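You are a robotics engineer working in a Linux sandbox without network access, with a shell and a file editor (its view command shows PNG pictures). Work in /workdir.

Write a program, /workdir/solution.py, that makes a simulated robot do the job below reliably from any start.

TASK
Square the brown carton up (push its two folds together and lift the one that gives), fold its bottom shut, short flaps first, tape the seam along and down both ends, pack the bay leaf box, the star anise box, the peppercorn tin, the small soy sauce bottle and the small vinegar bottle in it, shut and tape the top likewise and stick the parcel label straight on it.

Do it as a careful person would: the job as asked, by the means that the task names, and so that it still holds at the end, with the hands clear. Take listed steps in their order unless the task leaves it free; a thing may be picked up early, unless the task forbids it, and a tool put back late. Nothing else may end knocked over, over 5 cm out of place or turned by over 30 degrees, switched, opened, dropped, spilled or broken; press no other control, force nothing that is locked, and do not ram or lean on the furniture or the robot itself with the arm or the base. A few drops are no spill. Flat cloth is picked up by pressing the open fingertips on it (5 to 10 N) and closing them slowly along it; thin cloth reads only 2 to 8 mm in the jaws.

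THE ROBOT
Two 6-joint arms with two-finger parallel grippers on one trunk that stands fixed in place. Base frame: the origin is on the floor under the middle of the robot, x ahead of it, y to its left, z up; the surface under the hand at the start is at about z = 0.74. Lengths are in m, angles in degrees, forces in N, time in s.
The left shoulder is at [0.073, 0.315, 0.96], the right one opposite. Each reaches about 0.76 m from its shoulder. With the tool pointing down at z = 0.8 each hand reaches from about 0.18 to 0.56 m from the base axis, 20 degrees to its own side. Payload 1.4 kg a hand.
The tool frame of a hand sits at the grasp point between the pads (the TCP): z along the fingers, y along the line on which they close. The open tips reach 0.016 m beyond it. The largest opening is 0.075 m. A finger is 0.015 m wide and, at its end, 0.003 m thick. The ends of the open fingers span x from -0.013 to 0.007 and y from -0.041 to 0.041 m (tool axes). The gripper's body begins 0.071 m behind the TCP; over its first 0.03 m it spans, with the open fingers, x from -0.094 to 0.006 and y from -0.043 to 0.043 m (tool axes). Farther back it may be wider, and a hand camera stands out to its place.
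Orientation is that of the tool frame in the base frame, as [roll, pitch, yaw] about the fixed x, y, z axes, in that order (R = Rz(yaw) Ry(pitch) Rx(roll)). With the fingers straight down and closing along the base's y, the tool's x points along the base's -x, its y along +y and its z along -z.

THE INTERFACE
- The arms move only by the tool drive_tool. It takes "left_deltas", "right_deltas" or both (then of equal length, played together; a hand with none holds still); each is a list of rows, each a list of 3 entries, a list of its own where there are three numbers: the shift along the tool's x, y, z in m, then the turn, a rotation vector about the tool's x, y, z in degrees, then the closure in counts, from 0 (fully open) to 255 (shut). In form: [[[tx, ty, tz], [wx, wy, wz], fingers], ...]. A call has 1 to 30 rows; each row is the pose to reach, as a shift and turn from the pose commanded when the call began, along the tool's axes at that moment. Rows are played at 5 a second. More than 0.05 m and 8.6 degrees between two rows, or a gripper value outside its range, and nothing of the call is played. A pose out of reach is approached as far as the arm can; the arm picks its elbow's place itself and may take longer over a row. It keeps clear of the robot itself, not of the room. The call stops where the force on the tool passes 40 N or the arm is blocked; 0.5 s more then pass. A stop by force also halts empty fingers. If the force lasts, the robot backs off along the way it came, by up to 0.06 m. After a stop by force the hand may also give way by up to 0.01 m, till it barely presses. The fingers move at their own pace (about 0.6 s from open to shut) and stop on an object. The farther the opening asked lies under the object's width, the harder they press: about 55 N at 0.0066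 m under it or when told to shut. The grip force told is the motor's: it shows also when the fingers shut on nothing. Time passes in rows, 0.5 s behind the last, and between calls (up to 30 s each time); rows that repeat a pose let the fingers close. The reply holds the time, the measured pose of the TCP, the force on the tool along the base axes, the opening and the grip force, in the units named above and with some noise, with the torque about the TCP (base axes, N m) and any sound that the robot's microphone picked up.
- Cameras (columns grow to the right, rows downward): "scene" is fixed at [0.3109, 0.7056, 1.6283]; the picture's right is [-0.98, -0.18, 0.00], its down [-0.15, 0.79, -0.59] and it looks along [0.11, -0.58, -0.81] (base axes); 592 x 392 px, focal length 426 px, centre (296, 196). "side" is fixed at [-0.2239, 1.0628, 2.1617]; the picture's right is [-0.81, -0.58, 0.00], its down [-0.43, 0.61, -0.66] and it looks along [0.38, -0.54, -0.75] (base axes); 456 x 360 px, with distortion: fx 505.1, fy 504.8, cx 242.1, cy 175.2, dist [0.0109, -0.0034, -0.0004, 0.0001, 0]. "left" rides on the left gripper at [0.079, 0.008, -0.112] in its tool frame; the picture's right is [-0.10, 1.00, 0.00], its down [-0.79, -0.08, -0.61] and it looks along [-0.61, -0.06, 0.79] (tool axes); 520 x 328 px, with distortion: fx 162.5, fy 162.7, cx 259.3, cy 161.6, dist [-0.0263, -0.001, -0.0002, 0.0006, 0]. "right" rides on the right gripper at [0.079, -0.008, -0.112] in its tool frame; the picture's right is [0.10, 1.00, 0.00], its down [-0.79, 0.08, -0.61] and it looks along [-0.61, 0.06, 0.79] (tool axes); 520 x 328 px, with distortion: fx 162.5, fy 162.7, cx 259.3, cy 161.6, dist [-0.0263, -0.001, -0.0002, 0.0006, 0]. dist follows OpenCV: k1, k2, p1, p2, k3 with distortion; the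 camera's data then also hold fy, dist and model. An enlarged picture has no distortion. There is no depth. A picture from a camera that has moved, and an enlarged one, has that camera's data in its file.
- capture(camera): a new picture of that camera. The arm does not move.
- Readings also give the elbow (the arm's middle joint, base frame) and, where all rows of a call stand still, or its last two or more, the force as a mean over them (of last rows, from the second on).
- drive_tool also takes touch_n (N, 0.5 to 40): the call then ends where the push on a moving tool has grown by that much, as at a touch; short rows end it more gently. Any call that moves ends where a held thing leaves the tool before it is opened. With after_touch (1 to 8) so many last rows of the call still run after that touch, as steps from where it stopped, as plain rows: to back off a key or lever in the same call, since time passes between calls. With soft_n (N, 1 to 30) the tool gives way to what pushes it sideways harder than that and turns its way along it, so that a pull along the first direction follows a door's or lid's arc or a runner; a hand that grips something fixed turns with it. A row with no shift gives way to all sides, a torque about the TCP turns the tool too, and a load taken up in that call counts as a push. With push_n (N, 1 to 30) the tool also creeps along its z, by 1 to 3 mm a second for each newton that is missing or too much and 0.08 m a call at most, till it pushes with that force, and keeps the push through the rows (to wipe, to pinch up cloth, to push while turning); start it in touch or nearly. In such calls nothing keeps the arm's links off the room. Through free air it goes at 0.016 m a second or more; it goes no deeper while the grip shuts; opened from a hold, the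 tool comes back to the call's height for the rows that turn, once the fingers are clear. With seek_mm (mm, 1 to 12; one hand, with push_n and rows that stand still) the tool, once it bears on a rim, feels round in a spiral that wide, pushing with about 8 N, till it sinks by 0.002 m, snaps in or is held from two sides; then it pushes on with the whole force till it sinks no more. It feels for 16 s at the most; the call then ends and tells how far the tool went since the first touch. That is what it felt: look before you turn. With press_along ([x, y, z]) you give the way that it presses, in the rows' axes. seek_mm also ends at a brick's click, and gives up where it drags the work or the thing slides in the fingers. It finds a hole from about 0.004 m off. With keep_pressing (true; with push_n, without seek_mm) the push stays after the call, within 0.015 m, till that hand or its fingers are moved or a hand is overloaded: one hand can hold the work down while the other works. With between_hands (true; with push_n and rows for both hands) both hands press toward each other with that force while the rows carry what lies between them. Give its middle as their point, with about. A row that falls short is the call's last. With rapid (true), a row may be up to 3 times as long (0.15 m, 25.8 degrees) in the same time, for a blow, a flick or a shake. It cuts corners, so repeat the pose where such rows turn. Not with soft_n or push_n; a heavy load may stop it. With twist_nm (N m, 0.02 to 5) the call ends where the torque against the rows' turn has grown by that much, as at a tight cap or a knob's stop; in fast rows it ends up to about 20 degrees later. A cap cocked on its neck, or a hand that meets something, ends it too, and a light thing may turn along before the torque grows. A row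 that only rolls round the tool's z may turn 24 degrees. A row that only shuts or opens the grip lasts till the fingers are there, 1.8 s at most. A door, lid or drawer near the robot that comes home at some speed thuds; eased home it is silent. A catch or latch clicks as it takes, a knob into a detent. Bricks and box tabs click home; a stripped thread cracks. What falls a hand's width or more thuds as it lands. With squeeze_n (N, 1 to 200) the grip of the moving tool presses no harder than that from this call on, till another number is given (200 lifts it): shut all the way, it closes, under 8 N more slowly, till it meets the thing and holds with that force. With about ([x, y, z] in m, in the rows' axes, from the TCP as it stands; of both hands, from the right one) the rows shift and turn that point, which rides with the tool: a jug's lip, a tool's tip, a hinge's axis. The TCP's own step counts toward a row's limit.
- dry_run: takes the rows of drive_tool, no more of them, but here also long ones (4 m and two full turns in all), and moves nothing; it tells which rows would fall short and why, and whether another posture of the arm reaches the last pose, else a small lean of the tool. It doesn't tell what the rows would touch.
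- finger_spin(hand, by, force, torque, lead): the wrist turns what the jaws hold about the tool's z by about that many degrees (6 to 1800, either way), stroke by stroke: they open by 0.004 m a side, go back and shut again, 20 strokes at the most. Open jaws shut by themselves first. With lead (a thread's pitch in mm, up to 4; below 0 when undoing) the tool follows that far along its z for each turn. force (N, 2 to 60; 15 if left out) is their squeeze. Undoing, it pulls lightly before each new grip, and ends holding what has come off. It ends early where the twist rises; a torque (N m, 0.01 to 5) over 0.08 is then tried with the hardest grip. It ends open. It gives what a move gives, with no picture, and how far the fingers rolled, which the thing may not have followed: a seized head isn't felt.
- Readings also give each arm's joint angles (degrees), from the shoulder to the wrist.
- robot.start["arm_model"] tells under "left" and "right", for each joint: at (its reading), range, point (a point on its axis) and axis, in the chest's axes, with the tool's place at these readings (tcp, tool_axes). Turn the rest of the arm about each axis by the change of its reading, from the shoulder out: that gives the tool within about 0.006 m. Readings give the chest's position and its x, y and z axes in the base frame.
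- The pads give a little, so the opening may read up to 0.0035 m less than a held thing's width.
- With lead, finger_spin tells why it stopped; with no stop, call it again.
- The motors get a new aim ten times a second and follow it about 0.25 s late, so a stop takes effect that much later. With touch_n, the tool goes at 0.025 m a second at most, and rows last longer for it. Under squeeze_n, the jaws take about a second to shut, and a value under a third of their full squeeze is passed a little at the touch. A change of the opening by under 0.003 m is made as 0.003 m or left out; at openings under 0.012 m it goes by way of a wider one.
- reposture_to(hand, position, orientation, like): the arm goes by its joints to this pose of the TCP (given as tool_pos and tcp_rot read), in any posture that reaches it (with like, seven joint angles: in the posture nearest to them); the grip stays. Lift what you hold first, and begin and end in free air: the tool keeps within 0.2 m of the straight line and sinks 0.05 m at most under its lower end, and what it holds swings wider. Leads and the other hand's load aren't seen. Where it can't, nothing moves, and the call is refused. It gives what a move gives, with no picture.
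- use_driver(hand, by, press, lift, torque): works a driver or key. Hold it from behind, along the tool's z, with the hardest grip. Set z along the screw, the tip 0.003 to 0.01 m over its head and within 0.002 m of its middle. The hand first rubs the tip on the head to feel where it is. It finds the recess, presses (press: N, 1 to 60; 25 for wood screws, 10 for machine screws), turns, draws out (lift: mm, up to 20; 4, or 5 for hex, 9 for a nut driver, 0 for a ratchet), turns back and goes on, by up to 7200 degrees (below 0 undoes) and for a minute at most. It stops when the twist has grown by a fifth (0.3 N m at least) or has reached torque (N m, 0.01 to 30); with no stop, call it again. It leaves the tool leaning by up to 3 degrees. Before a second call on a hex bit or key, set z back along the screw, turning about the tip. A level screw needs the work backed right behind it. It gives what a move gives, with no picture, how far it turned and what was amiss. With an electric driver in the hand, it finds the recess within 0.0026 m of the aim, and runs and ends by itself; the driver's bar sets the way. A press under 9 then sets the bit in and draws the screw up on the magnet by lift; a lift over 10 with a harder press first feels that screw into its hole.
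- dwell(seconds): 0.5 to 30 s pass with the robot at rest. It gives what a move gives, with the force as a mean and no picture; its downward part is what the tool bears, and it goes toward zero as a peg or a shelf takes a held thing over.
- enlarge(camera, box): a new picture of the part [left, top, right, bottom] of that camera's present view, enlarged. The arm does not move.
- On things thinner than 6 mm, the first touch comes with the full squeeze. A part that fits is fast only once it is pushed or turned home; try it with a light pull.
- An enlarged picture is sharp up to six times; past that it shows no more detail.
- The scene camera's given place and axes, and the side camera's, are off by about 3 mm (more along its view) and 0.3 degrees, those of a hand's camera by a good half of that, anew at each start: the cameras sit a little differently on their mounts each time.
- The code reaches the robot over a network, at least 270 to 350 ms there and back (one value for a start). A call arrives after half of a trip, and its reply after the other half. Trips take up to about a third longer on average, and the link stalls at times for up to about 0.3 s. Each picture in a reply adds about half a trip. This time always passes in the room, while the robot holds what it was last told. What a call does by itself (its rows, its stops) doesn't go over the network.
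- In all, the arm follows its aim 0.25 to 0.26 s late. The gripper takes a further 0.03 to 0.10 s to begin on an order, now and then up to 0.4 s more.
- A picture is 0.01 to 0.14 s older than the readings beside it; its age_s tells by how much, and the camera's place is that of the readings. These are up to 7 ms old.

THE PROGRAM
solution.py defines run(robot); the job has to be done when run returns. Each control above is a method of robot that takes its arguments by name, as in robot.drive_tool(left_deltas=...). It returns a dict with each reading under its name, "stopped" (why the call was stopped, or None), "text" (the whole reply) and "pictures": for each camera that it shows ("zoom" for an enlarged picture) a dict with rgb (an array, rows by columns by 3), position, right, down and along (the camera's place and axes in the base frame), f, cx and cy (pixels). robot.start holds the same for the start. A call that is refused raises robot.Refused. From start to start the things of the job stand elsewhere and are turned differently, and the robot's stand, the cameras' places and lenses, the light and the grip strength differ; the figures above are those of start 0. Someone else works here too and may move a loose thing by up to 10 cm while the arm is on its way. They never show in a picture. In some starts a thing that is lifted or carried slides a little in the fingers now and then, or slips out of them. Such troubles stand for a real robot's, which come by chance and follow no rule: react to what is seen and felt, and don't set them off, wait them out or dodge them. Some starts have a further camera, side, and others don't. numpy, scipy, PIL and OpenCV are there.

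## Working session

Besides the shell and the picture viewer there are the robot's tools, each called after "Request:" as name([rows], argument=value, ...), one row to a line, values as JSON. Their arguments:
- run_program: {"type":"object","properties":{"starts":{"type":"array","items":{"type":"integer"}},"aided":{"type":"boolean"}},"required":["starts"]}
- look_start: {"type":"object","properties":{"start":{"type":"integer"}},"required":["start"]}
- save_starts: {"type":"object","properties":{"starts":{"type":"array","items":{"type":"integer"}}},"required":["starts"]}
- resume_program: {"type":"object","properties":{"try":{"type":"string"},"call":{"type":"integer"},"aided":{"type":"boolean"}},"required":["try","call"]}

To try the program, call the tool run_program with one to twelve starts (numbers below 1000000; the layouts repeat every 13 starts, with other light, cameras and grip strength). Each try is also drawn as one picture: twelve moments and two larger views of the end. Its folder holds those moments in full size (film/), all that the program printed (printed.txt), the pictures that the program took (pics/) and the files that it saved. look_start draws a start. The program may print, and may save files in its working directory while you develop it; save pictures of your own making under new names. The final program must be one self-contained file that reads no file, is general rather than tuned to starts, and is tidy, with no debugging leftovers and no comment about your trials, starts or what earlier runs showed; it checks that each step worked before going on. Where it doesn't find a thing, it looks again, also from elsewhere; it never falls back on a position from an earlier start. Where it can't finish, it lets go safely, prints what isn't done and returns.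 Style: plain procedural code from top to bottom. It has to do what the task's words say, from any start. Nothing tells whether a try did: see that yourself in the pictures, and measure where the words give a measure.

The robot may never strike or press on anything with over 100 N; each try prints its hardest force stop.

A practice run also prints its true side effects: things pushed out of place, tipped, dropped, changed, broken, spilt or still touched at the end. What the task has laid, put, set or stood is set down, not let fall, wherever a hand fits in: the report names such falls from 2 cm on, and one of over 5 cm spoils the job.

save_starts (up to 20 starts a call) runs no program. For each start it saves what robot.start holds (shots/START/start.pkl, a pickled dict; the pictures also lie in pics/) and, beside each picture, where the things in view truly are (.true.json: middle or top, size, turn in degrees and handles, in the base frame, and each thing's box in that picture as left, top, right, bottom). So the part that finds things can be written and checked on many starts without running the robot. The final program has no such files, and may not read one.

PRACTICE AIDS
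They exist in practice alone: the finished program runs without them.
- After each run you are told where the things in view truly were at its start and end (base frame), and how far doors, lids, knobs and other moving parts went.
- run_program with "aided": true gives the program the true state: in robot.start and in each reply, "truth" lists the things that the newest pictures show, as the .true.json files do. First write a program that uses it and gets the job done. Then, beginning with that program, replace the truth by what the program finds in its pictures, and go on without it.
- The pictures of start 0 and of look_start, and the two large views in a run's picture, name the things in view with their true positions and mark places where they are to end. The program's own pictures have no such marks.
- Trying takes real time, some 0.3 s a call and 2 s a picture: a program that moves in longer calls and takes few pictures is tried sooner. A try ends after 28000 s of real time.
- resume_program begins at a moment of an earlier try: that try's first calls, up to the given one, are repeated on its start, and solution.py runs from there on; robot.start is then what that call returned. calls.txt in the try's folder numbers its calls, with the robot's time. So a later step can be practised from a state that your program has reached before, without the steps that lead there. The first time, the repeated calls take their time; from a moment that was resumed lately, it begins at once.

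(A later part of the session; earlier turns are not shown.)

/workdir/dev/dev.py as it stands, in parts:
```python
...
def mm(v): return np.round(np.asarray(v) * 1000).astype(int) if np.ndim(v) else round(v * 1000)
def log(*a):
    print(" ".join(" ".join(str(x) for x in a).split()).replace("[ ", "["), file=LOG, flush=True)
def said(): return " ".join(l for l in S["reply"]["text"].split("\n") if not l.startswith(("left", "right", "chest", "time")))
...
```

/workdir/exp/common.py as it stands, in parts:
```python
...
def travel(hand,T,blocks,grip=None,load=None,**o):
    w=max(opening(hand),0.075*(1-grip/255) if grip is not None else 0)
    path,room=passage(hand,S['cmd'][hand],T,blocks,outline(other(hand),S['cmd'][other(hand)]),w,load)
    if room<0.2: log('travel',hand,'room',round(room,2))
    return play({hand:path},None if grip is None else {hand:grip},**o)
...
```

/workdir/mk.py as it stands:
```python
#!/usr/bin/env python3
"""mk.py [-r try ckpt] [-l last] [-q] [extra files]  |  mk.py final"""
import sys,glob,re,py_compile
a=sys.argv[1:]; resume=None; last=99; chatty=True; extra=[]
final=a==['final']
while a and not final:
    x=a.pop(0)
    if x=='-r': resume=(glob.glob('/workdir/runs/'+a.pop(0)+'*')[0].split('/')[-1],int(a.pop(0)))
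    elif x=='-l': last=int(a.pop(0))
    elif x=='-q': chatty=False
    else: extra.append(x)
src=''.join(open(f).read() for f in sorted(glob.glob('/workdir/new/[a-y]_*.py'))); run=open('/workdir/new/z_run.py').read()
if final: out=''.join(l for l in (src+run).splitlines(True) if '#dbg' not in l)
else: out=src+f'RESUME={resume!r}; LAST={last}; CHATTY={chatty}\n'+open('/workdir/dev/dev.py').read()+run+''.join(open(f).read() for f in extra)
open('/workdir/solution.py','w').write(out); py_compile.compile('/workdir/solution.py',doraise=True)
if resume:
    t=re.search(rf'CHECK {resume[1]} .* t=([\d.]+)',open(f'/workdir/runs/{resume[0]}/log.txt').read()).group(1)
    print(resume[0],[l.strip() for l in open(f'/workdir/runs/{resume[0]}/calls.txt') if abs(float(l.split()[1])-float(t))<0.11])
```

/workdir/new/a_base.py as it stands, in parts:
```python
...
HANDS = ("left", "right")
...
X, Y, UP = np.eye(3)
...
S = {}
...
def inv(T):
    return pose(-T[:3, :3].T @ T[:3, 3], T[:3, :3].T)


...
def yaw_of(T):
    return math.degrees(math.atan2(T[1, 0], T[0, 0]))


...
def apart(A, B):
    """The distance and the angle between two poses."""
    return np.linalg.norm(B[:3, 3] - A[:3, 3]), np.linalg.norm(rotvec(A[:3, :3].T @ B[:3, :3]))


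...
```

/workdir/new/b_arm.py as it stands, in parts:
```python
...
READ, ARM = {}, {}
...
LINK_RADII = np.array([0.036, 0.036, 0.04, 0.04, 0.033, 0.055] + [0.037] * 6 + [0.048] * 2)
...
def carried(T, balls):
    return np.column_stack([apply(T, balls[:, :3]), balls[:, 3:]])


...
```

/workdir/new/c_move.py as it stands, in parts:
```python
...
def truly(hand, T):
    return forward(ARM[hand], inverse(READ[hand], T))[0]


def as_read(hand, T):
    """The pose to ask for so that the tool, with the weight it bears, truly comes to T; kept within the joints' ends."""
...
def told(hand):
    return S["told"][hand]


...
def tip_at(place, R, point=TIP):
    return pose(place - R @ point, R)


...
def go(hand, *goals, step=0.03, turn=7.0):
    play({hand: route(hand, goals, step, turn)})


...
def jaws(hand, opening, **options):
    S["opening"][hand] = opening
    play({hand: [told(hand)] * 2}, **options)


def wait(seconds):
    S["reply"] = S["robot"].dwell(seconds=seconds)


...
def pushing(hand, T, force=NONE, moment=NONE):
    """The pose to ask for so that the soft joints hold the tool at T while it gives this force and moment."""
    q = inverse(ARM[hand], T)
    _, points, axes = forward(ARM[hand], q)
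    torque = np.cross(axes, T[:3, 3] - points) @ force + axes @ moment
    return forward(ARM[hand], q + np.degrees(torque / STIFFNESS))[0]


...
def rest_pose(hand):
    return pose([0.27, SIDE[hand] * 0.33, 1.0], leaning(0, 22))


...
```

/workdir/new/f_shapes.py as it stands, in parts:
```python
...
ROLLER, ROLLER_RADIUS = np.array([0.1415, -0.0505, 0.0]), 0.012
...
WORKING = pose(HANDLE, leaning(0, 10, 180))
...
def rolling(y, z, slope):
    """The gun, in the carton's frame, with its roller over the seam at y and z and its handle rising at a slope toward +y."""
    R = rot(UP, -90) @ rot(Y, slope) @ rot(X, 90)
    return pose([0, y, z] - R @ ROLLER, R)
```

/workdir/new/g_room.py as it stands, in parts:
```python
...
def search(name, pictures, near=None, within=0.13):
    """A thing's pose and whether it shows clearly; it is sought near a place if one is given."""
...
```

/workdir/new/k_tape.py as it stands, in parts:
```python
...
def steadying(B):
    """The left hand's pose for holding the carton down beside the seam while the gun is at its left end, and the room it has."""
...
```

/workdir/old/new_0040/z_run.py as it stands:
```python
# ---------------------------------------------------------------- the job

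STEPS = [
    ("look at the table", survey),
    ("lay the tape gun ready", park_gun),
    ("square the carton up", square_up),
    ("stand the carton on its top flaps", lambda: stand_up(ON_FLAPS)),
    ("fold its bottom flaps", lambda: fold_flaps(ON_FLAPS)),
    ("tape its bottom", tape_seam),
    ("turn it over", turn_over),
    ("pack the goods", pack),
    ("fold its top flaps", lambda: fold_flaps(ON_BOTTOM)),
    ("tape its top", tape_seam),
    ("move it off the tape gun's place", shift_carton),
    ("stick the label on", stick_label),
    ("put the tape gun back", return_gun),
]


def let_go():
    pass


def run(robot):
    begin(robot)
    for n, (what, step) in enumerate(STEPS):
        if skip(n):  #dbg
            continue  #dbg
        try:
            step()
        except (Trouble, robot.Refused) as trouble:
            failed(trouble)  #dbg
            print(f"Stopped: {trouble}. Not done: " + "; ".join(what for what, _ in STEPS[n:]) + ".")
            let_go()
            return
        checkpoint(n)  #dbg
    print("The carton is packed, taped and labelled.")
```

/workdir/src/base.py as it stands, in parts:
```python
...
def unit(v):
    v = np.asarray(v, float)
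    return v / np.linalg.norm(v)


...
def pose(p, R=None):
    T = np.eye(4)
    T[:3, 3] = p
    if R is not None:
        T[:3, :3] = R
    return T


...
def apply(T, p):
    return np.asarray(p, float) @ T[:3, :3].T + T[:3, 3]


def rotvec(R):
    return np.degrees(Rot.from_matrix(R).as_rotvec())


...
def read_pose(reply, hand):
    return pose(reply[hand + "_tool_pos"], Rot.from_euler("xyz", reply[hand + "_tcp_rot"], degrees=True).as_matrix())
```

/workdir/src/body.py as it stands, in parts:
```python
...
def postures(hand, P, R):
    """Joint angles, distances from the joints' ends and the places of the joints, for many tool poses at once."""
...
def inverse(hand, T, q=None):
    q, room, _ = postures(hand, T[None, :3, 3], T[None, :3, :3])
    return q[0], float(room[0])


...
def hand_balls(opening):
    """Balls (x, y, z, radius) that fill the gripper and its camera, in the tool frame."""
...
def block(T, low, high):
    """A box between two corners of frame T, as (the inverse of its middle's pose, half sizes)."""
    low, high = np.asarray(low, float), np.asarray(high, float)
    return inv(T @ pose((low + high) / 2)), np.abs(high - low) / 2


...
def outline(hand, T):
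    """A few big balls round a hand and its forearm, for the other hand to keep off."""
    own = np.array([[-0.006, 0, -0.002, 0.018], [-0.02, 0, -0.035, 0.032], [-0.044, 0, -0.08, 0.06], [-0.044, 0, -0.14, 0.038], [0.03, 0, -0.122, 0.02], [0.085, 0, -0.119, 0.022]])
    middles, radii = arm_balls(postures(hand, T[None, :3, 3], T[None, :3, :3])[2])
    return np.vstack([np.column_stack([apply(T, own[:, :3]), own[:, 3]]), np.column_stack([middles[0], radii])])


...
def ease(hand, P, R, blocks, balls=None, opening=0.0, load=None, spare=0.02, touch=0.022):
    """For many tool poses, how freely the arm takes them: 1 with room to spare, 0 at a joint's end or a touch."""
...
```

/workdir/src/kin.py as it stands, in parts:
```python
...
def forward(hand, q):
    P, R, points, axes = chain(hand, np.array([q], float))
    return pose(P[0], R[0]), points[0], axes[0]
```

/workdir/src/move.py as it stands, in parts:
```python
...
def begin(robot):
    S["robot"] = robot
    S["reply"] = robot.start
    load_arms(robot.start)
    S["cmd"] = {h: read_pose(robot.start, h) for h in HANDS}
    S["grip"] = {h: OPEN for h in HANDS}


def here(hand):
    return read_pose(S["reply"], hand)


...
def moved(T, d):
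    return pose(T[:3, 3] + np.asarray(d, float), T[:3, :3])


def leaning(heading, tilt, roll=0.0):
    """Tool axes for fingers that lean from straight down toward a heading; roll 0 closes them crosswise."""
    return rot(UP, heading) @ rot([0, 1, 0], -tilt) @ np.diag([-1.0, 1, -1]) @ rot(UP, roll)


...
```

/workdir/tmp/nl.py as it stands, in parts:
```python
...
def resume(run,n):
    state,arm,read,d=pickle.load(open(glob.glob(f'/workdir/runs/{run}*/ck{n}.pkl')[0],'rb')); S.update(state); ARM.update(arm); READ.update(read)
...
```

View /workdir/runs/098_start43/m1.jpg

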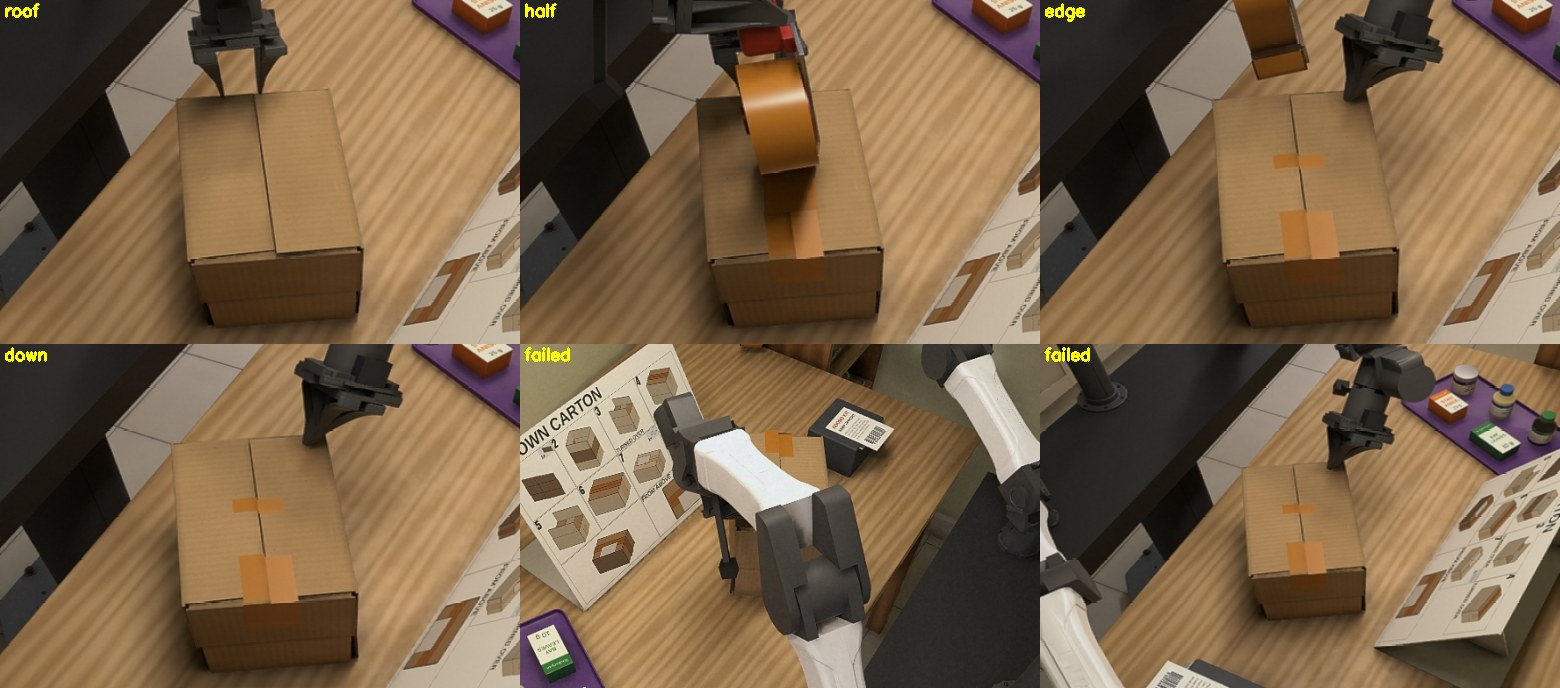

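```bash
cd /workdir; grep "^roll \[\|REACH" runs/098_start43/log.txt | sed 's/stops so far: 1//; s/REACH.*(row . \?: the arm/ R/; s/right hand out of reach, approached as far as the arm can//' | cut -c1-110 | sed -n 1,60p; echo; grep "^roll \[" runs/097_start1/log.txt | sed -n 1,42p | cut -c1-75 | awk 'NR%2'; cat new/f_shapes.py
```

```text
roll [-146 -5] 86 0 at [5 -146 22] trim [-3 0 -19] 
roll [-134 -5] 86 0 at [0 -139 2] trim [-4 4 -25] 
roll [-126 -5] 86 2 at [0 -136 -4] trim [-4 0 -26] 
roll [-126 -5] 86 5 at [-1 -132 -6] trim [-3 0 -25] 
roll [-126 -5] 86 5 at [-1 -132 -6] trim [-2 0 -25] 
roll [-132 5] 86 5.0 at [-4 -132 -3] trim [0 0 -20] 
roll [-132 15] 86 5.0 at [-4 -131 9] trim [3 0 -16] heard: rip 
roll [-132 24] 86 4.9 at [-4 -131 21] trim [6 0 -13] heard: rip 
roll [-132 34] 86 4.2 at [0 -132 36] trim [6 0 -14] heard: rip 
roll [-132 45] 86 3.5 at [1 -133 45] trim [6 0 -14] 
roll [-132 55] 86 3.0 at [2 -129 60] trim [4 0 -18] 
roll [-132 64] 86 3.0 at [2 -125 66] trim [3 0 -19] heard: rip 
roll [-132 75] 86 3.0 at [-7 -86 69] trim [8 0 -16] 
roll [-86 64] 84 5 at [-11 -72 67] trim [16 -10 0] heard: rip 
roll [-69 64] 81 5 at [-5 -65 68] trim [19 -13 0] 
roll [-52 64] 78 5 at [0 -53 69] trim [19 -12 0] 
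roll [-35 64] 76 5 at [-1 -37 69] trim [19 -10 0] 
roll [-17 64] 75 5 at [1 -22 69] trim [19 -7 0] 
roll [0 64] 75 5 at [0 -4 69] trim [19 -5 0] 
roll [18 64] 66 5 at [0 13 69] trim [19 -2 0] 
roll [35 64] 58 5 at [0 34 69] trim [20 -1 0] 
roll [53 64] 49 5 at [5 56 69] trim [16 -4 0] 
roll [70 64] 40 5 at [9 74 69] trim [9 -7 0] 
roll [85 69] 40 3.5 at [3 85 72] trim [7 -7 0] 
roll [93 69] 40 3.5 at [1 92 72] trim [7 -6 0] 
roll [101 69] 40 3.5 at [1 100 72] trim [6 -6 0] heard: snap 
 R would meet the other arm; short by 0.004 m and 0.0 degrees)'] [(array([78., -5., 123., -23., 139., -41.]), 
roll [109 69] 40 3.5 at [1 104 73] trim [6 -2 0] 
 R would meet the other arm; short by 0.012 m and 0.0 degrees)'] [(array([79., -3., 122., -23., 140., -41.]), 
roll [117 69] 40 3.5 at [1 104 73] trim [5 6 0] 
 R would meet the other arm; short by 0.009 m and 0.0 degrees)'] [(array([82., -0., 119., -22., 142., -40.]), 
roll [125 69] 40 3.5 at [1 104 73] trim [5 21 0] 
 R would meet the other arm; short by 0.011 m and 0.0 degrees)'] [(array([84., 3., 115., -21., 145., -39.]), a
roll [133 69] 40 3.5 at [1 105 73] trim [4 40 0] 
 R would meet the other arm; short by 0.009 m and 0.0 degrees)'] [(array([87., 7., 110., -19., 148., -38.]), a
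roll [141 69] 40 3.5 at [1 104 73] trim [-8 49 0] 
roll [149 69] 40 3.5 at [-9 121 74] trim [-8 49 0] 
roll [157 69] 40 3.5 at [-9 128 75] trim [-8 49 0] 
 R would meet the other arm; short by 0.008 m and 0.0 degrees)'] [(array([92., 11., 105., -16., 152., -36.]), 
roll [165 69] 40 3.5 at [-9 128 75] trim [-8 49 0] 
roll [128 75] 40 4.5 at [-36 -9 113] trim [17 0 -27] 
roll [-9 60] 40 4.5 at [-12 -133 65] trim [25 0 -30] 
roll [-133 44] 40 4.5 at [5 -249 48] trim [22 0 -33] 
roll [-249 29] 40 4.5 at [13 -375 57] trim [13 0 -35] 
roll [-375 14] 40 4.5 at [4 -515 69] trim [10 0 -35] 
roll [-515 -1] 40 4.5 at [-2 -663 64] trim [11 0 -35] 
 R is stretched; short by 0.004 m and 0.0 degrees)'] [(array([-33., 67., 29., -10., 34., -63.]), array([-30., 
roll [-663 -1] 48 4.5 at [19 -691 77] trim [-2 0 -35] 

roll [-146 -5] 86 0 at [0 -149 -10] trim [0 3 3]
roll [-126 -5] 86 2 at [-3 -126 -7] trim [3 0 6]
roll [-126 -5] 86 5 at [-2 -121 -8] trim [6 0 10]
roll [-121 15] 86 5.0 at [0 -120 13] trim [8 0 16] heard: rip
roll [-121 34] 86 4.2 at [1 -120 36] trim [7 0 15] heard: rip
roll [-121 55] 86 3.0 at [3 -110 61] trim [4 0 9]
roll [-75 64] 82 5 at [0 -66 61] trim [6 -6 0] heard: rip
roll [-45 64] 77 5 at [1 -50 61] trim [4 1 0] heard: rip
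roll [-15 64] 75 5 at [0 -17 61] trim [3 3 0]
roll [18 64] 66 5 at [0 21 61] trim [3 2 0] heard: rip
roll [53 64] 49 5 at [-4 55 60] trim [6 2 0] heard: rip
roll [85 60] 40 3.5 at [1 81 61] trim [7 5 0] heard: rip
roll [101 60] 40 3.5 at [1 100 61] trim [6 7 0] heard: rip
roll [117 60] 40 3.5 at [-2 128 41] trim [7 -2 0]
roll [120 31] 40 4.5 at [3 119 35] trim [6 0 -3]
roll [120 11] 40 4.5 at [3 120 11] trim [1 0 -5] heard: rip
roll [120 -10] 40 4.5 at [1 120 -10] trim [0 0 -5]
roll [120 -10] 56 4.5 at [1 116 -6] trim [-1 0 -3]
roll [140 -10] 50 0 at [-10 141 -21] trim [-3 -1 -4]
roll [-134 -5] 86 0 at [-1 -133 -12] trim [3 -2 4]
roll [-126 -5] 86 5 at [0 -121 -8] trim [3 0 9] heard: rip
# ---------------------------------------------------------------- the shapes of carton and tape gun

HALF = np.array([0.075, 0.11, 0.049])
CARD, FLAP, SHORT_FLAP = 0.0035, 0.0775, 0.0765
FLAPS = {"left": Y, "right": -Y, "far": X, "near": -X}
OPEN = dict.fromkeys(FLAPS, 0.0)
SHUT = dict.fromkeys(FLAPS, 90.0)
ON_FLAPS, ON_SIDE, ON_BOTTOM = HALF[2] + FLAP, HALF[0] + CARD, HALF[2] + CARD
TOP, END, TAPE = HALF[2] + CARD, HALF[1] + CARD, 0.048


def flap_frame(name, angle, end=1):
    """A frame on a flap's hinge, in the carton's frame: x along the hinge, y out of the flap's outer face, z toward its free edge."""
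    out, up = FLAPS[name], end * UP
    z, y = cos(angle) * up - sin(angle) * out, cos(angle) * out + sin(angle) * up
    return pose(out * HALF + up * (HALF[2] - CARD * (name in HANDS)), np.column_stack([np.cross(y, z), y, z]))


def panels(upper, lower):
    """The walls and flaps of the squared carton, by name, each as a frame and two corners."""
    parts = {}
    for name in FLAPS:
        wide, long, inset = (HALF[0], SHORT_FLAP, CARD) if name in HANDS else (HALF[1], FLAP, 0)
        parts[name + " wall"] = flap_frame(name, 0), [-wide, 0, 2 * (inset - HALF[2])], [wide, CARD, 0]
        parts[name] = flap_frame(name, upper[name]), [0.003 - wide, 0, 0], [wide - 0.003, CARD, long]
        parts[name + " below"] = flap_frame(name, lower[name], -1), [0.003 - wide, 0, 0], [wide - 0.003, CARD, long]
    return parts


def carton_blocks(B, upper, lower, but=()):
    return [block(B @ F, low, high) for name, (F, low, high) in panels(upper, lower).items() if name not in but]


def flap_grip(name, angle, along, slant, flip, deep, tilt=0.0):
    """The tool's pose, in the carton's frame, for pinching a flap with fingers that slant along its free edge."""
    R = rot(X, -tilt) @ aim([-sin(slant), 0, -cos(slant)], flip * Y)
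    return flap_frame(name, angle) @ pose([along, CARD / 2, FLAP - deep], R)


def tipped(xy, yaw, tip, lift=0.0):
    """The carton resting on the table, from lying with its upper flaps toward the robot (tip 0) to standing (tip 90)."""
    return pose([*xy, TABLE + ON_FLAPS * sin(tip) + ON_SIDE * cos(tip) + lift], rot(UP, yaw) @ rot(Y, tip - 90))


ROLLER, ROLLER_RADIUS = np.array([0.1415, -0.0505, 0.0]), 0.012
GUN_WEIGHT, GUN_MIDDLE, GUN_LYING = 4.0, np.array([0.02, 0.0, 0.0]), TABLE + 0.029
GUN_BALLS = np.vstack([beads([-0.14, -0.017, 0], [-0.04, -0.017, 0], 0.017), [[*(HUB + 0.027 * rot(UP, a)[0]), 0.029] for a in range(0, 360, 60)],
                       beads(ROLLER - 0.017 * UP, ROLLER + 0.017 * UP, ROLLER_RADIUS, n=3), beads([0.105, -0.025, -0.011], [0.105, -0.025, 0.011], 0.018, n=2)])
HANDLE = np.array([-0.066, -0.017, -0.003])
CARRYING = np.array([pose(HANDLE, leaning(0, lean, roll)) for roll, leans in ((0, (30, 20, 10, 40, 0, -10)), (180, (10, 0, 20, -10, -20))) for lean in leans])
WORKING = pose(HANDLE, leaning(0, 10, 180))


def gun_blocks(G):
    return [block(G, [-0.1535, -0.028, -0.018], [-0.026, -0.006, 0.018]), block(G, [-0.03, -0.045, -0.029], [0.092, 0.063, 0.029]),
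            block(G, [0.09, -0.063, -0.029], [0.154, -0.01, 0.029])]


def rolling(y, z, slope):
    """The gun, in the carton's frame, with its roller over the seam at y and z and its handle rising at a slope toward +y."""
    R = rot(UP, -90) @ rot(Y, slope) @ rot(X, 90)
    return pose([0, y, z] - R @ ROLLER, R)
```

```bash
cd /workdir; cat > x/block.py <<'E'
def after_call(paths): pass
def run(robot):
    begin(robot); S["edges"]=(0.25,-0.7)
    high=[block(pose(), [0.2, -1, 0.6], [1.2, 1, 0.85])]
    for h in HANDS: travel(h, rest_pose(h), high, 0.0)
    def off(tag):
        for h in HANDS: go(h, moved(rest_pose(h),0.03*UP), rest_pose(h))
        wait(1); log(tag,*[(mm(here(h)[:3,3]-rest_pose(h)[:3,3]), rotvec(here(h)[:3,:3]@rest_pose(h)[:3,:3].T).round(1)) for h in HANDS])
    off("ref"); off("ref")
    for name,R,spot in (("j4 47",leaning(-40,47),[0.47,0.08,0.745]),("j4 25",leaning(-40,25),[0.42,0.12,0.745]),("j5 45",leaning(-120,45,90),[0.42,0.1,0.745]),("j4 65",leaning(-40,65),[0.52,0.05,0.745])):
        TR=tip_at(np.array([0.36,-0.16,0.745]),leaning(20,30))
        go("right",moved(TR,0.1*UP),TR); go("right",pushing("right",TR,-6*UP)); wait(1)
        T=tip_at(np.array(spot),R); go("left",moved(T,0.1*UP),T,step=0.02); last=None
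        try:
            for f in range(6,34):
                G=pushing("left",T,-f*UP); before=read_pose("right"),S["reply"]["right_contact_force"]; was=read_pose("left")
                go("left",G,step=0.008)
                last=f,mm(apart(G,here("left"))[0]),round(apart(G,here("left"))[1],1),(inverse(READ["left"],G)-inverse(READ["left"],read_pose("left"))).round(1),S["reply"]["left_contact_force"]
        except Trouble as t:
            log(name,"last ok",last,"then",f,mm(apart(G,was)[0]),round(apart(G,was)[1],1),str(t)[8:80])
        wait(1); log("  right before",before[1],"after",S["reply"]["right_contact_force"],mm(read_pose("right")[:3,3]-before[0][:3,3]))
        for h in HANDS: go(h,moved(told(h),0.12*UP))
        off("  after stop")
        for h in HANDS:
            T=as_read(h,rest_pose(h)); r=robot.reposture_to(hand=h,position=T[:3,3].tolist(),orientation=Rot.from_matrix(T[:3,:3]).as_euler("xyz",degrees=True).tolist(),like=list(S["reply"][h+"_joint angles"])); S["reply"]=r; S["sent"][h]=T
        log("  ",said()[:200],S["reply"]["time_s"]); off("  anchored")
E
./mk.py -q x/block.py
```

```text
(no output)
```

Request:
run_program(starts=[0])

```text
start 0: the program crashed; ended at 21 s after 9 calls; force stops 1, the hardest at 40 N; side effects: padala carton back bottom is still touched; picture: runs/099_start0/film.png
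truly, at the start (base frame, m): brown carton middle [0.419, 0.047, 0.742], turned -91.0 degrees; bay leaf box middle [0.67, 0.404, 0.76], turned 139.0 degrees; brown carton inside top [0.375, 0.048, 0.818], turned -91.0 degrees; star anise box middle [0.585, 0.306, 0.764], turned 139.0 degrees; peppercorn tin middle [0.497, 0.33, 0.772], turned 139.0 degrees; small soy sauce bottle middle [0.633, 0.49, 0.784], turned 139.0 degrees; small vinegar bottle middle [0.564, 0.41, 0.784], turned 139.0 degrees; parcel label middle [0.461, -0.459, 0.815], turned -94.0 degrees; label feeder middle [0.487, -0.461, 0.777], turned -94.0 degrees; red tape gun middle [0.469, -0.287, 0.769], turned -4.0 degrees; brown carton right bottom flap middle [0.33, -0.136, 0.744], turned to -0.0 degrees (shut 90.0, open 0.0); brown carton back bottom flap middle [0.327, -0.101, 0.751], turned to 0.0 degrees (shut 90.0, open 0.0); brown carton back wall middle [0.416, -0.103, 0.751], turned to 178.0 degrees (shut 90.0, open 0.0); brown carton back top flap middle [0.504, -0.105, 0.751], turned to 0.0 degrees (shut 90.0, open 0.0)
truly, at the end (base frame, m): brown carton middle [0.42, 0.048, 0.744], turned -92.0 degrees; bay leaf box middle [0.67, 0.404, 0.76], turned 139.0 degrees; brown carton inside top [0.375, 0.048, 0.821], turned -92.0 degrees; star anise box middle [0.585, 0.306, 0.764], turned 139.0 degrees; peppercorn tin middle [0.497, 0.33, 0.772], turned 139.0 degrees; small soy sauce bottle middle [0.633, 0.49, 0.784], turned 139.0 degrees; small vinegar bottle middle [0.564, 0.41, 0.784], turned 139.0 degrees; parcel label middle [0.461, -0.459, 0.815], turned -94.0 degrees; brown carton right bottom flap middle [0.33, -0.134, 0.743], turned to 0.0 degrees (shut 90.0, open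 0.0); brown carton back bottom flap middle [0.327, -0.099, 0.75], turned to 0.4 degrees (shut 90.0, open 0.0); brown carton back wall middle [0.416, -0.102, 0.75], turned to 178.0 degrees (shut 90.0, open 0.0); brown carton back top flap middle [0.505, -0.104, 0.75], turned to 0.0 degrees (shut 90.0, open 0.0); red tape gun middle [0.469, -0.287, 0.769], turned -4.0 degrees; brown carton front bottom flap middle [0.331, 0.051, 0.745], turned to 0.5 degrees (shut 90.0, open 0.0); brown carton left bottom flap middle [0.336, 0.085, 0.752], turned to -0.1 degrees (shut 90.0, open 0.0); brown carton left wall middle [0.421, 0.083, 0.752], turned to 2.0 degrees (shut 90.0, open 0.0)
truly, parts that move: brown carton right bottom flap turns from 90 (shut) to 0 (open) degrees: -0 at the start, -0 to -0 on the way, 0 at the end; brown carton back bottom flap turns from 90 (shut) to 0 (open) degrees: 0 at the start, 0 to 0.4 on the way, 0.4 at the end; brown carton back wall turns from 90 (shut) to 0 (open) degrees: 178 at the start, 178 to 178 on the way, 178 at the end; brown carton back top flap turns from 90 (shut) to 0 (open) degrees: 0 at the start, 0 to 0 on the way, 0 at the end; brown carton left bottom flap turns from 90 (shut) to 0 (open) degrees: 0 at the start, -0.1 to 0 on the way, -0.1 at the end; brown carton left wall turns from 90 (shut) to 0 (open) degrees: 2 at the start, 2 to 2 on the way, 2 at the end; brown carton front bottom flap turns from 90 (shut) to 0 (open) degrees: 0 at the start, 0 to 0.5 on the way, 0.5 at the end
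Traceback (most recent call last):
  File "solution.py", line 2519, in run
    go("right",moved(TR,0.1*UP),TR); go("right",pushing("right",TR,-6*UP)); wait(1)
    ~~^^^^^^^^^^^^^^^^^^^^^^^^^^^^^
  File "solution.py", line 408, in go
    play({hand: route(hand, goals, step, turn)})
    ~~~~^^^^^^^^^^^^^^^^^^^^^^^^^^^^^^^^^^^^^^^^
  File "solution.py", line 395, in play
    raise Trouble(f"the arm {S['reply']['stopped']}")
<run_path>.Trouble: the arm stopped in row 12 (right hand): the force on the tool passed its limit at 40 N (the readings are from after the stop); the commanded pose is now the measured one
```

```bash
cd /workdir; sed 's/array//g' runs/099*/log.txt | cut -c1-260; tail -5 runs/099*/printed.txt
```

```text
ref (([0, 1, 1]), ([-0. , 0.3, 0.1])) (([0, 1, 3]), ([0.1, 0.3, -0.1]))
ref (([1, 1, 1]), ([-0. , 0.2, 0.1])) (([-1, 2, 1]), ([0.1, 0.3, 0. ]))
    play({hand: route(hand, goals, step, turn)})
    ~~~~^^^^^^^^^^^^^^^^^^^^^^^^^^^^^^^^^^^^^^^^
  File "solution.py", line 395, in play
    raise Trouble(f"the arm {S['reply']['stopped']}")
<run_path>.Trouble: the arm stopped in row 12 (right hand): the force on the tool passed its limit at 40 N (the readings are from after the stop); the commanded pose is now the measured one
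```

```bash
cd /workdir; sed -i 's/go("right",moved(TR,0.1\*UP),TR);/go("right",moved(TR,0.1*UP),moved(TR,0.03*UP)); go("right",TR,step=0.004);/; s/go("left",moved(T,0.1\*UP),T,step=0.02);/go("left",moved(T,0.1*UP),moved(T,0.03*UP)); go("left",T,step=0.004);/; s/go("right",pushing("right",TR,-6\*UP));/go("right",pushing("right",TR,-6*UP),step=0.008);/; s/0\.745\]/0.755]/g' x/block.py; ./mk.py -q x/block.py
```

```text
(no output)
```

Request:
run_program(starts=[0], aided=true)

```text
start 0: the program ran to its end; ended at 268 s after 156 calls; force stops 0; side effects: none; picture: runs/100_start0/film.png
truly, at the start (base frame, m): brown carton middle [0.419, 0.047, 0.742], turned -91.0 degrees; bay leaf box middle [0.67, 0.404, 0.76], turned 139.0 degrees; brown carton inside top [0.375, 0.048, 0.818], turned -91.0 degrees; star anise box middle [0.585, 0.306, 0.764], turned 139.0 degrees; peppercorn tin middle [0.497, 0.33, 0.772], turned 139.0 degrees; small soy sauce bottle middle [0.633, 0.49, 0.784], turned 139.0 degrees; small vinegar bottle middle [0.564, 0.41, 0.784], turned 139.0 degrees; parcel label middle [0.461, -0.459, 0.815], turned -94.0 degrees; label feeder middle [0.487, -0.461, 0.777], turned -94.0 degrees; red tape gun middle [0.469, -0.287, 0.769], turned -4.0 degrees; brown carton right bottom flap middle [0.33, -0.136, 0.744], turned to -0.0 degrees (shut 90.0, open 0.0); brown carton back bottom flap middle [0.327, -0.101, 0.751], turned to 0.0 degrees (shut 90.0, open 0.0); brown carton back wall middle [0.416, -0.103, 0.751], turned to 178.0 degrees (shut 90.0, open 0.0); brown carton back top flap middle [0.504, -0.105, 0.751], turned to 0.0 degrees (shut 90.0, open 0.0)
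truly, at the end (base frame, m): brown carton middle [0.324, 0.081, 0.742], turned -70.0 degrees; bay leaf box middle [0.67, 0.404, 0.76], turned 139.0 degrees; brown carton inside top [0.282, 0.066, 0.819], turned -70.0 degrees; star anise box middle [0.585, 0.306, 0.764], turned 139.0 degrees; peppercorn tin middle [0.497, 0.33, 0.772], turned 139.0 degrees; small soy sauce bottle middle [0.633, 0.49, 0.784], turned 139.0 degrees; small vinegar bottle middle [0.564, 0.41, 0.784], turned 139.0 degrees; parcel label middle [0.461, -0.459, 0.815], turned -94.0 degrees; red tape gun middle [0.469, -0.287, 0.769], turned -4.0 degrees; brown carton left wall middle [0.312, 0.114, 0.748], turned to 2.0 degrees (shut 90.0, open 0.0); brown carton left top flap middle [0.392, 0.143, 0.748], turned to 0.4 degrees (shut 90.0, open 0.0); label feeder middle [0.487, -0.461, 0.777], turned -94.0 degrees; brown carton back bottom flap middle [0.291, -0.09, 0.751], turned to 0.5 degrees (shut 90.0, open 0.0); brown carton left bottom flap middle [0.232, 0.086, 0.748], turned to 0.0 degrees (shut 90.0, open 0.0); brown carton front top flap middle [0.407, 0.111, 0.742], turned to -0.0 degrees (shut 90.0, open 0.0); brown carton front bottom flap middle [0.24, 0.051, 0.742], turned to 0.0 degrees (shut 90.0, open 0.0)
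truly, parts that move: brown carton right bottom flap turns from 90 (shut) to 0 (open) degrees: -0 at the start, -0.1 to 0.1 on the way, -0.1 at the end; brown carton back bottom flap turns from 90 (shut) to 0 (open) degrees: 0 at the start, 0 to 0.5 on the way, 0.5 at the end; brown carton back wall turns from 90 (shut) to 0 (open) degrees: 178 at the start, 178 to 178 on the way, 178 at the end; brown carton back top flap turns from 90 (shut) to 0 (open) degrees: 0 at the start, 0 to 0 on the way, 0 at the end; brown carton left bottom flap turns from 90 (shut) to 0 (open) degrees: 0 at the start, 0 to 0 on the way, 0 at the end; brown carton left wall turns from 90 (shut) to 0 (open) degrees: 2 at the start, 2 to 2.1 on the way, 2 at the end; brown carton front bottom flap turns from 90 (shut) to 0 (open) degrees: 0 at the start, 0 to 0 on the way, 0 at the end; brown carton left top flap turns from 90 (shut) to 0 (open) degrees: 0 at the start, 0 to 0.5 on the way, 0.4 at the end
```

```bash
cd /workdir; sed 's/array//g' runs/100*/log.txt | cut -c1-260; tail -2 runs/100*/printed.txt
```

```text
ref (([0, 1, 1]), ([-0. , 0.3, 0.1])) (([-1, 0, 2]), ([-0.1, 0.2, -0.2]))
ref (([0, 1, 1]), ([-0. , 0.3, 0.1])) (([0, 1, 0]), ([-0.1, 0.2, -0.1]))
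j4 47 last ok (14, 113, np.float64(20.4), ([-0.1, 5. , 2.8, 12.6, 1.1, 0. ]), [1.6, -0.6, 13.1]) then 15 120 21.7 stopped in row 1 (left hand): the arm was blocked (hand on something out
right before [-1.9, -0.7, 12.7] after [0.3, -0.5, 1.3] [3 1 2]
after stop (([0, -2, 6]), ([1.4, 3.2, 0. ])) (([2, 0, 0]), ([-0.6, 0.7, 0.1]))
stops so far: 1 62.6
anchored (([1, 0, 0]), ([0.3, 0.5, 0.2])) (([1, 0, 0]), ([-0.3, 0.3, -0. ]))
right before [-1.4, -2.6, 10.2] after [-1.8, -1.8, 10.3] [0 0 0]
after stop (([0, 1, 2]), ([0.3, 0.1, -0.2])) (([-1, 2, 0]), ([-0.2, 0.3, 0. ]))
stops so far: 1 130.9
anchored (([2, 1, 2]), ([0.2, -0. , -0.1])) (([0, 0, 1]), ([-0.3, 0.3, -0. ]))
right before [-1.4, -1.0, 8.3] after [-0.8, -0.4, 9.0] [0 0 0]
after stop (([-1, 0, 1]), ([-0. , 0.3, 0.4])) (([-1, 0, 3]), ([-0.3, 0.2, -0.3]))
stops so far: 1 204.5
anchored (([-1, 1, 0]), ([0.2, 0.3, 0.1])) (([-1, 1, 2]), ([-0.3, 0.1, -0.1]))
j4 65 last ok (18, 164, np.float64(24.4), ([-0.4, 9.9, 5. , 9.6, -0.4, -0.1]), [2.5, -2.3, 37.8]) then 19 173 26.1 stopped in row 2 (left hand): the arm was blocked (hand on something out
right before [-3.0, -1.8, 12.2] after [-1.1, 0.8, 0.1] [3 1 2]
after stop (([5, -2, -6]), ([0.6, 2.7, -0.1])) (([2, 1, 1]), ([-0.7, 0.9, -0.2]))
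stops so far: 2 262.1
anchored (([0, 0, 1]), ([-0. , 0.1, 0. ])) (([-1, 1, 0]), ([-0.2, 0.4, -0.4]))
```

```bash
cd /workdir
cd tmp; cat > t6.py <<'E'
exec(open('nl.py').read())
for run in ('098_start43','097_start1'):
    resume(run,4); B=S["things"]["carton"]; S["held"]={"right":dict(name="gun",grip=WORKING),"left":None}
    st,sc=steadying(B); H=B@st; print(run,B[:2,3],yaw_of(B),sc,st[:3,3],st[:3,2],inverse(ARM['left'],H))
    HC=pushing("left",H,-16*UP)
    for y,z,sl in ((0.085,0.069,40),(0.109,0.069,40),(0.125,0.05,40),(0.122,-0.005,40),(0.122,-0.005,64)):
        G=B@rolling(y,z,sl); T=G@WORKING; TC=truly("right",as_read("right",pushing("right",T,-3.5*UP,np.cross(apply(G,ROLLER)-T[:3,3],-3.5*UP))))
        out=[]
        for a in (T,TC):
            for b in (H,HC):
                A=np.vstack([carried(a,hand_balls(0.022)),np.column_stack([postures(ARM['right'],a[None])[2][0],LINK_RADII])]); Bb=np.vstack([carried(b,hand_balls(0)),np.column_stack([postures(ARM['left'],b[None])[2][0],LINK_RADII])])
                d=np.linalg.norm(A[:,None,:3]-Bb[None,:,:3],axis=2)-A[:,3:]-Bb[:,3]; i,j=np.unravel_index(d.argmin(),d.shape); out.append((int(mm(d.min())),int(i-len(A)),int(j-len(Bb))))
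        print(y,z,sl,inverse(READ['right'],as_read('right',T)).round(),out)
resume('098_start43',4)
a=forward(READ['right'],[78,-5,123,-23,139,-41])[0]; b=forward(READ['left'],[31.4,39.5,68.3,45.5,51.1,-8.4])[0]
for bb in (b,pushing('left',b,-15*UP)):
    A=np.vstack([carried(a,hand_balls(0.022)),np.column_stack([postures(READ['right'],a[None])[2][0],LINK_RADII])]); Bb=np.vstack([carried(bb,hand_balls(0)),np.column_stack([postures(READ['left'],bb[None])[2][0],LINK_RADII])])
    d=np.linalg.norm(A[:,None,:3]-Bb[None,:,:3],axis=2)-A[:,3:]-Bb[:,3]; i,j=np.unravel_index(d.argmin(),d.shape); print(mm(d.min()),i-len(A),j-len(Bb),A[i],Bb[j])
E
python3 t6.py
```

```text
098_start43 [ 0.415 -0.147] 35.0 0.834945092843295 [0.066 0.063 0.061] [-0.372 -0.644 -0.669] [33.146 35.968 78.29  30.524 53.408 -9.854]
0.085 0.069 40 [ 78.  -9. 126. -23. 140. -45.] [(54, -64, -7), (41, -64, -7), (52, -64, -7), (41, -64, -7)]
0.109 0.069 40 [ 81.  -6. 123. -23. 143. -44.] [(49, -39, -9), (36, -64, -6), (47, -39, -9), (34, -64, -6)]
0.125 0.05 40 [ 83.  -2. 123. -26. 145. -43.] [(48, -39, -9), (36, -39, -9), (45, -39, -9), (33, -39, -9)]
0.122 -0.005 40 [ 83.   4. 132. -40. 145. -43.] [(75, -39, -2), (61, -39, -2), (72, -39, -2), (58, -39, -2)]
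0.122 -0.005 64 [ 67. -18. 135. -25. 126. -21.] [(62, -64, -11), (50, -64, -11), (61, -64, -11), (51, -64, -11)]
097_start1 [ 0.478 -0.097] 45.0 0.834945092843295 [0.066 0.063 0.061] [-0.372 -0.644 -0.669] [26.805 34.857 80.174 26.654 57.508 -6.767]
0.085 0.069 40 [ 69.  -7. 125. -29. 120. -52.] [(59, -64, -8), (46, -64, -7), (57, -64, -7), (46, -64, -7)]
0.109 0.069 40 [ 73.  -5. 122. -28. 124. -51.] [(56, -64, -7), (43, -64, -6), (53, -64, -7), (41, -64, -6)]
0.125 0.05 40 [ 75.  -2. 124. -32. 126. -51.] [(62, -39, -9), (50, -64, -6), (59, -39, -9), (47, -64, -6)]
0.122 -0.005 40 [ 75.   4. 132. -46. 126. -51.] [(88, -39, -2), (74, -39, -2), (85, -39, -2), (72, -39, -2)]
0.122 -0.005 64 [ 57. -11. 130. -30. 105. -28.] [(62, -64, -11), (51, -64, -11), (61, -64, -11), (52, -64, -11)]
44 -39 -9 [0.198 0.093 1.155 0.012] [0.221 0.202 1.164 0.055]
39 -40 -9 [0.211 0.092 1.148 0.011] [0.235 0.193 1.149 0.055]
```

```bash
cd /workdir; cat > x/meet.py <<'E'
def after_call(paths): pass
def run(robot):
    begin(robot); S["edges"]=(0.25,-0.7); rng=np.random.default_rng(1); out=[]
    high=[block(pose(), [0.2, -1, 0.6], [1.2, 1, 0.8])]
    for h in HANDS: travel(h, rest_pose(h), high, 0.0)
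    jaws("right",0.022)
    for ql in ([33,36,78,30,53,-10],[48,10,105,3,85,-3],[15,10,100,30,60,30]):
        travel("left",forward(ARM["left"],ql)[0],high); wait(1); L=read_pose("left"); balls=outline("left",L)
        q=rng.uniform([-10,-25,50,-60,30,-100],[85,60,140,75,150,100],(30000,6)); T=forward(ARM["right"],q)[0]
        T=T[(T[:,2,3]>0.8)&(T[:,0,3]>0.2)]
        s=ease("right",T,(),balls,0.022,None,0.1,0.0); T=T[(s>0.45)&(s<0.8)]; n=0
        for A in T:
            if n>=70: break
            own=outline("right",A); d=np.linalg.norm(own[:,None,:3]-balls[None,:,:3],axis=2)-own[:,3:]-balls[:,3]; i,j=np.unravel_index(d.argmin(),d.shape)
            if d.min()>0.09: continue
            path=np.array([moved(A,k*0.005*unit(balls[j,:3]-own[i,:3])) for k in range(24)])
            if ease("right",path,(),(),0.022,None,0.04,0.0).min()<0.3: continue
            rows=[[D[:3,3].tolist(),rotvec(D[:3,:3]).tolist(),180] for D in inv(S["sent"]["right"])@path]
            try: r=robot.dry_run(right_deltas=rows)
            except robot.Refused as e: log("refused",e); continue
            t="\n".join(l for l in r["text"].split("\n") if "row" in l); n+=1
            if n<3: log(t[:500])
            out.append((L,S["sent"]["left"],path,t))
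    pickle.dump(out,open("meet.pkl","wb"))
E
./mk.py -q x/meet.py
```

```text
(no output)
```

Request:
run_program(starts=[0], aided=true)

```text
start 0: the program ran to its end; ended at 114 s after 219 calls; force stops 0; side effects: none; picture: runs/101_start0/film.png
truly, at the start (base frame, m): brown carton middle [0.419, 0.047, 0.742], turned -91.0 degrees; bay leaf box middle [0.67, 0.404, 0.76], turned 139.0 degrees; brown carton inside top [0.375, 0.048, 0.818], turned -91.0 degrees; star anise box middle [0.585, 0.306, 0.764], turned 139.0 degrees; peppercorn tin middle [0.497, 0.33, 0.772], turned 139.0 degrees; small soy sauce bottle middle [0.633, 0.49, 0.784], turned 139.0 degrees; small vinegar bottle middle [0.564, 0.41, 0.784], turned 139.0 degrees; parcel label middle [0.461, -0.459, 0.815], turned -94.0 degrees; label feeder middle [0.487, -0.461, 0.777], turned -94.0 degrees; red tape gun middle [0.469, -0.287, 0.769], turned -4.0 degrees; brown carton right bottom flap middle [0.33, -0.136, 0.744], turned to -0.0 degrees (shut 90.0, open 0.0); brown carton back bottom flap middle [0.327, -0.101, 0.751], turned to 0.0 degrees (shut 90.0, open 0.0); brown carton back wall middle [0.416, -0.103, 0.751], turned to 178.0 degrees (shut 90.0, open 0.0); brown carton back top flap middle [0.504, -0.105, 0.751], turned to 0.0 degrees (shut 90.0, open 0.0)
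truly, at the end (base frame, m): brown carton middle [0.419, 0.047, 0.742], turned -91.0 degrees; bay leaf box middle [0.67, 0.404, 0.76], turned 139.0 degrees; brown carton inside top [0.375, 0.048, 0.818], turned -91.0 degrees; star anise box middle [0.585, 0.306, 0.764], turned 139.0 degrees; peppercorn tin middle [0.497, 0.33, 0.772], turned 139.0 degrees; small soy sauce bottle middle [0.633, 0.49, 0.784], turned 139.0 degrees; small vinegar bottle middle [0.564, 0.41, 0.784], turned 139.0 degrees; parcel label middle [0.461, -0.459, 0.815], turned -94.0 degrees; brown carton left wall middle [0.42, 0.082, 0.748], turned to 2.0 degrees (shut 90.0, open 0.0); brown carton left top flap middle [0.505, 0.08, 0.748], turned to 0.0 degrees (shut 90.0, open 0.0); brown carton front top flap middle [0.508, 0.045, 0.742], turned to 0.0 degrees (shut 90.0, open 0.0); brown carton left bottom flap middle [0.335, 0.084, 0.748], turned to 0.0 degrees (shut 90.0, open 0.0); brown carton front bottom flap middle [0.331, 0.049, 0.742], turned to 0.0 degrees (shut 90.0, open 0.0); brown carton back wall middle [0.416, -0.103, 0.751], turned to 178.0 degrees (shut 90.0, open 0.0); brown carton back top flap middle [0.504, -0.105, 0.751], turned to 0.0 degrees (shut 90.0, open 0.0); red tape gun middle [0.469, -0.287, 0.769], turned -4.0 degrees
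truly, parts that move: brown carton right bottom flap turns from 90 (shut) to 0 (open) degrees: -0 at the start, -0 to -0 on the way, -0 at the end; brown carton back bottom flap turns from 90 (shut) to 0 (open) degrees: 0 at the start, 0 to 0 on the way, 0 at the end; brown carton back wall turns from 90 (shut) to 0 (open) degrees: 178 at the start, 178 to 178 on the way, 178 at the end; brown carton back top flap turns from 90 (shut) to 0 (open) degrees: 0 at the start, 0 to 0 on the way, 0 at the end; brown carton left bottom flap turns from 90 (shut) to 0 (open) degrees: 0 at the start, 0 to 0 on the way, 0 at the end; brown carton left wall turns from 90 (shut) to 0 (open) degrees: 2 at the start, 2 to 2 on the way, 2 at the end; brown carton front bottom flap turns from 90 (shut) to 0 (open) degrees: 0 at the start, 0 to 0 on the way, 0 at the end; brown carton front top flap turns from 90 (shut) to 0 (open) degrees: 0 at the start, 0 to 0 on the way, 0 at the end
```

```bash
cd /workdir; cut -c1-420 runs/101*/log.txt | head -5; tail -2 runs/101*/printed.txt
```

```text
every row is in reach
right hand would fall short: row 15, 16, 17, 18, 19, 20, 21, 22, 23, 24 (row 15: the arm would meet the other arm; short by 0.004 m and 0.0 degrees; no clear posture reaches the last pose from here)
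right hand would fall short: row 16, 17, 18, 19, 20, 21, 22, 23, 24 (row 16: the arm would meet the other arm; short by 0.007 m and 0.0 degrees; no clear posture reaches the last pose from here)
right hand would fall short: row 13, 14, 15, 16, 17, 18, 19, 20, 21, 22, 23, 24 (row 13: the arm would meet the other arm; short by 0.005 m and 0.0 degrees; no clear posture reaches the last pose from here; it does with the tool turned by [12.0, -9.0, 26.0] degrees about the base axes)
every row is in reach
```

```bash
cd /workdir/tmp; cat > t7.py <<'E'
exec(open('nl.py').read())
out=pickle.load(open(glob.glob('/workdir/runs/101*/meet.pkl')[0],'rb'))
names=['tip','fing','body','wr','stick','cam','w1','w2','j4a','j4b','neck','elbow','f1','f2','f3','f4','f5','knee','u1','u2','s1','s2']
res={}; data=[]
for L,Ls,path,t in out:
    m=re.search(r'row (\d+): the arm would meet the other arm; short by ([\d.]+)',t)
    if not m:
        if 'every' in t: data.append((Ls,path[-1],0))
        continue
    k=int(m.group(1))-1
    if k==0: data.append((Ls,path[0],2)); continue
    P=moved(path[k],-float(m.group(2))*unit(path[1][:3,3]-path[0][:3,3])); data.append((Ls,P,1))
    a,b=outline('right',P),outline('left',Ls); d=np.linalg.norm(a[:,None,:3]-b[None,:,:3],axis=2)-a[:,3:]-b[:,3]; i,j=np.unravel_index(d.argmin(),d.shape)
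    res.setdefault(tuple(sorted((names[i],names[j]))),[]).append(int(mm(d.min())))
for k in sorted(res): print(k,sorted(res[k]),end='; ')
print(); print(np.bincount([d[2] for d in data])); pickle.dump(data,open('meet.pkl','wb'))
a=forward(READ['right'],[78,-5,123,-23,139,-41])[0]; b=forward(READ['left'],[31.4,39.5,68.3,45.5,51.1,-8.4])[0]
for bb in (b,pushing('left',b,-15*UP)):
    A,B=outline('right',a),outline('left',bb); d=np.linalg.norm(A[:,None,:3]-B[None,:,:3],axis=2)-A[:,3:]-B[:,3]; i,j=np.unravel_index(d.argmin(),d.shape); print(mm(d.min()),names[i],names[j])
E
python3 t7.py
```

```text
('body', 'body') [-51, -36, -17]; ('body', 'cam') [-44, -37]; ('body', 'f2') [-10, -7]; ('body', 'f3') [-14, -12]; ('body', 'f4') [-7, 3, 13]; ('body', 'f5') [-1, 8]; ('body', 'fing') [-57]; ('body', 'j4a') [-15, -11, -9, -7, -3, 0]; ('body', 'j4b') [-18, -7]; ('body', 'tip') [-50, -46, -20]; ('body', 'w2') [-21, -19, -17, -16, -16, -14, -13, -12, -12, -11, -10, -3, -2, -1, -1, 3, 4]; ('cam', 'f2') [-7]; ('cam', 'f3') [-11, -8, 4]; ('cam', 'f4') [-4]; ('cam', 'j4b') [-10, -8, 1, 5]; ('cam', 'knee') [-6]; ('cam', 'w2') [-15, -13, -12, -12, -11, -8, -8, -1, -1, 1, 1, 3, 5, 6, 6, 10, 11]; ('f2', 'tip') [-7, -2, -2, 4]; ('f3', 'tip') [5, 6]; ('f4', 'tip') [9]; ('f5', 'tip') [16]; ('j4a', 'j4b') [2, 5]; ('j4a', 'tip') [-8, -4, -3, -2, 0]; ('j4a', 'w2') [4, 5]; ('j4b', 'tip') [1, 4, 4, 4, 6, 6, 7, 7, 8, 11, 12]; ('j4b', 'w2') [13]; ('knee', 'wr') [28]; ('tip', 'w2') [-9, -7, -5, -2, 1, 1, 2, 2, 10, 11, 16]; 
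[ 99 111]
39 body elbow
32 body elbow
```

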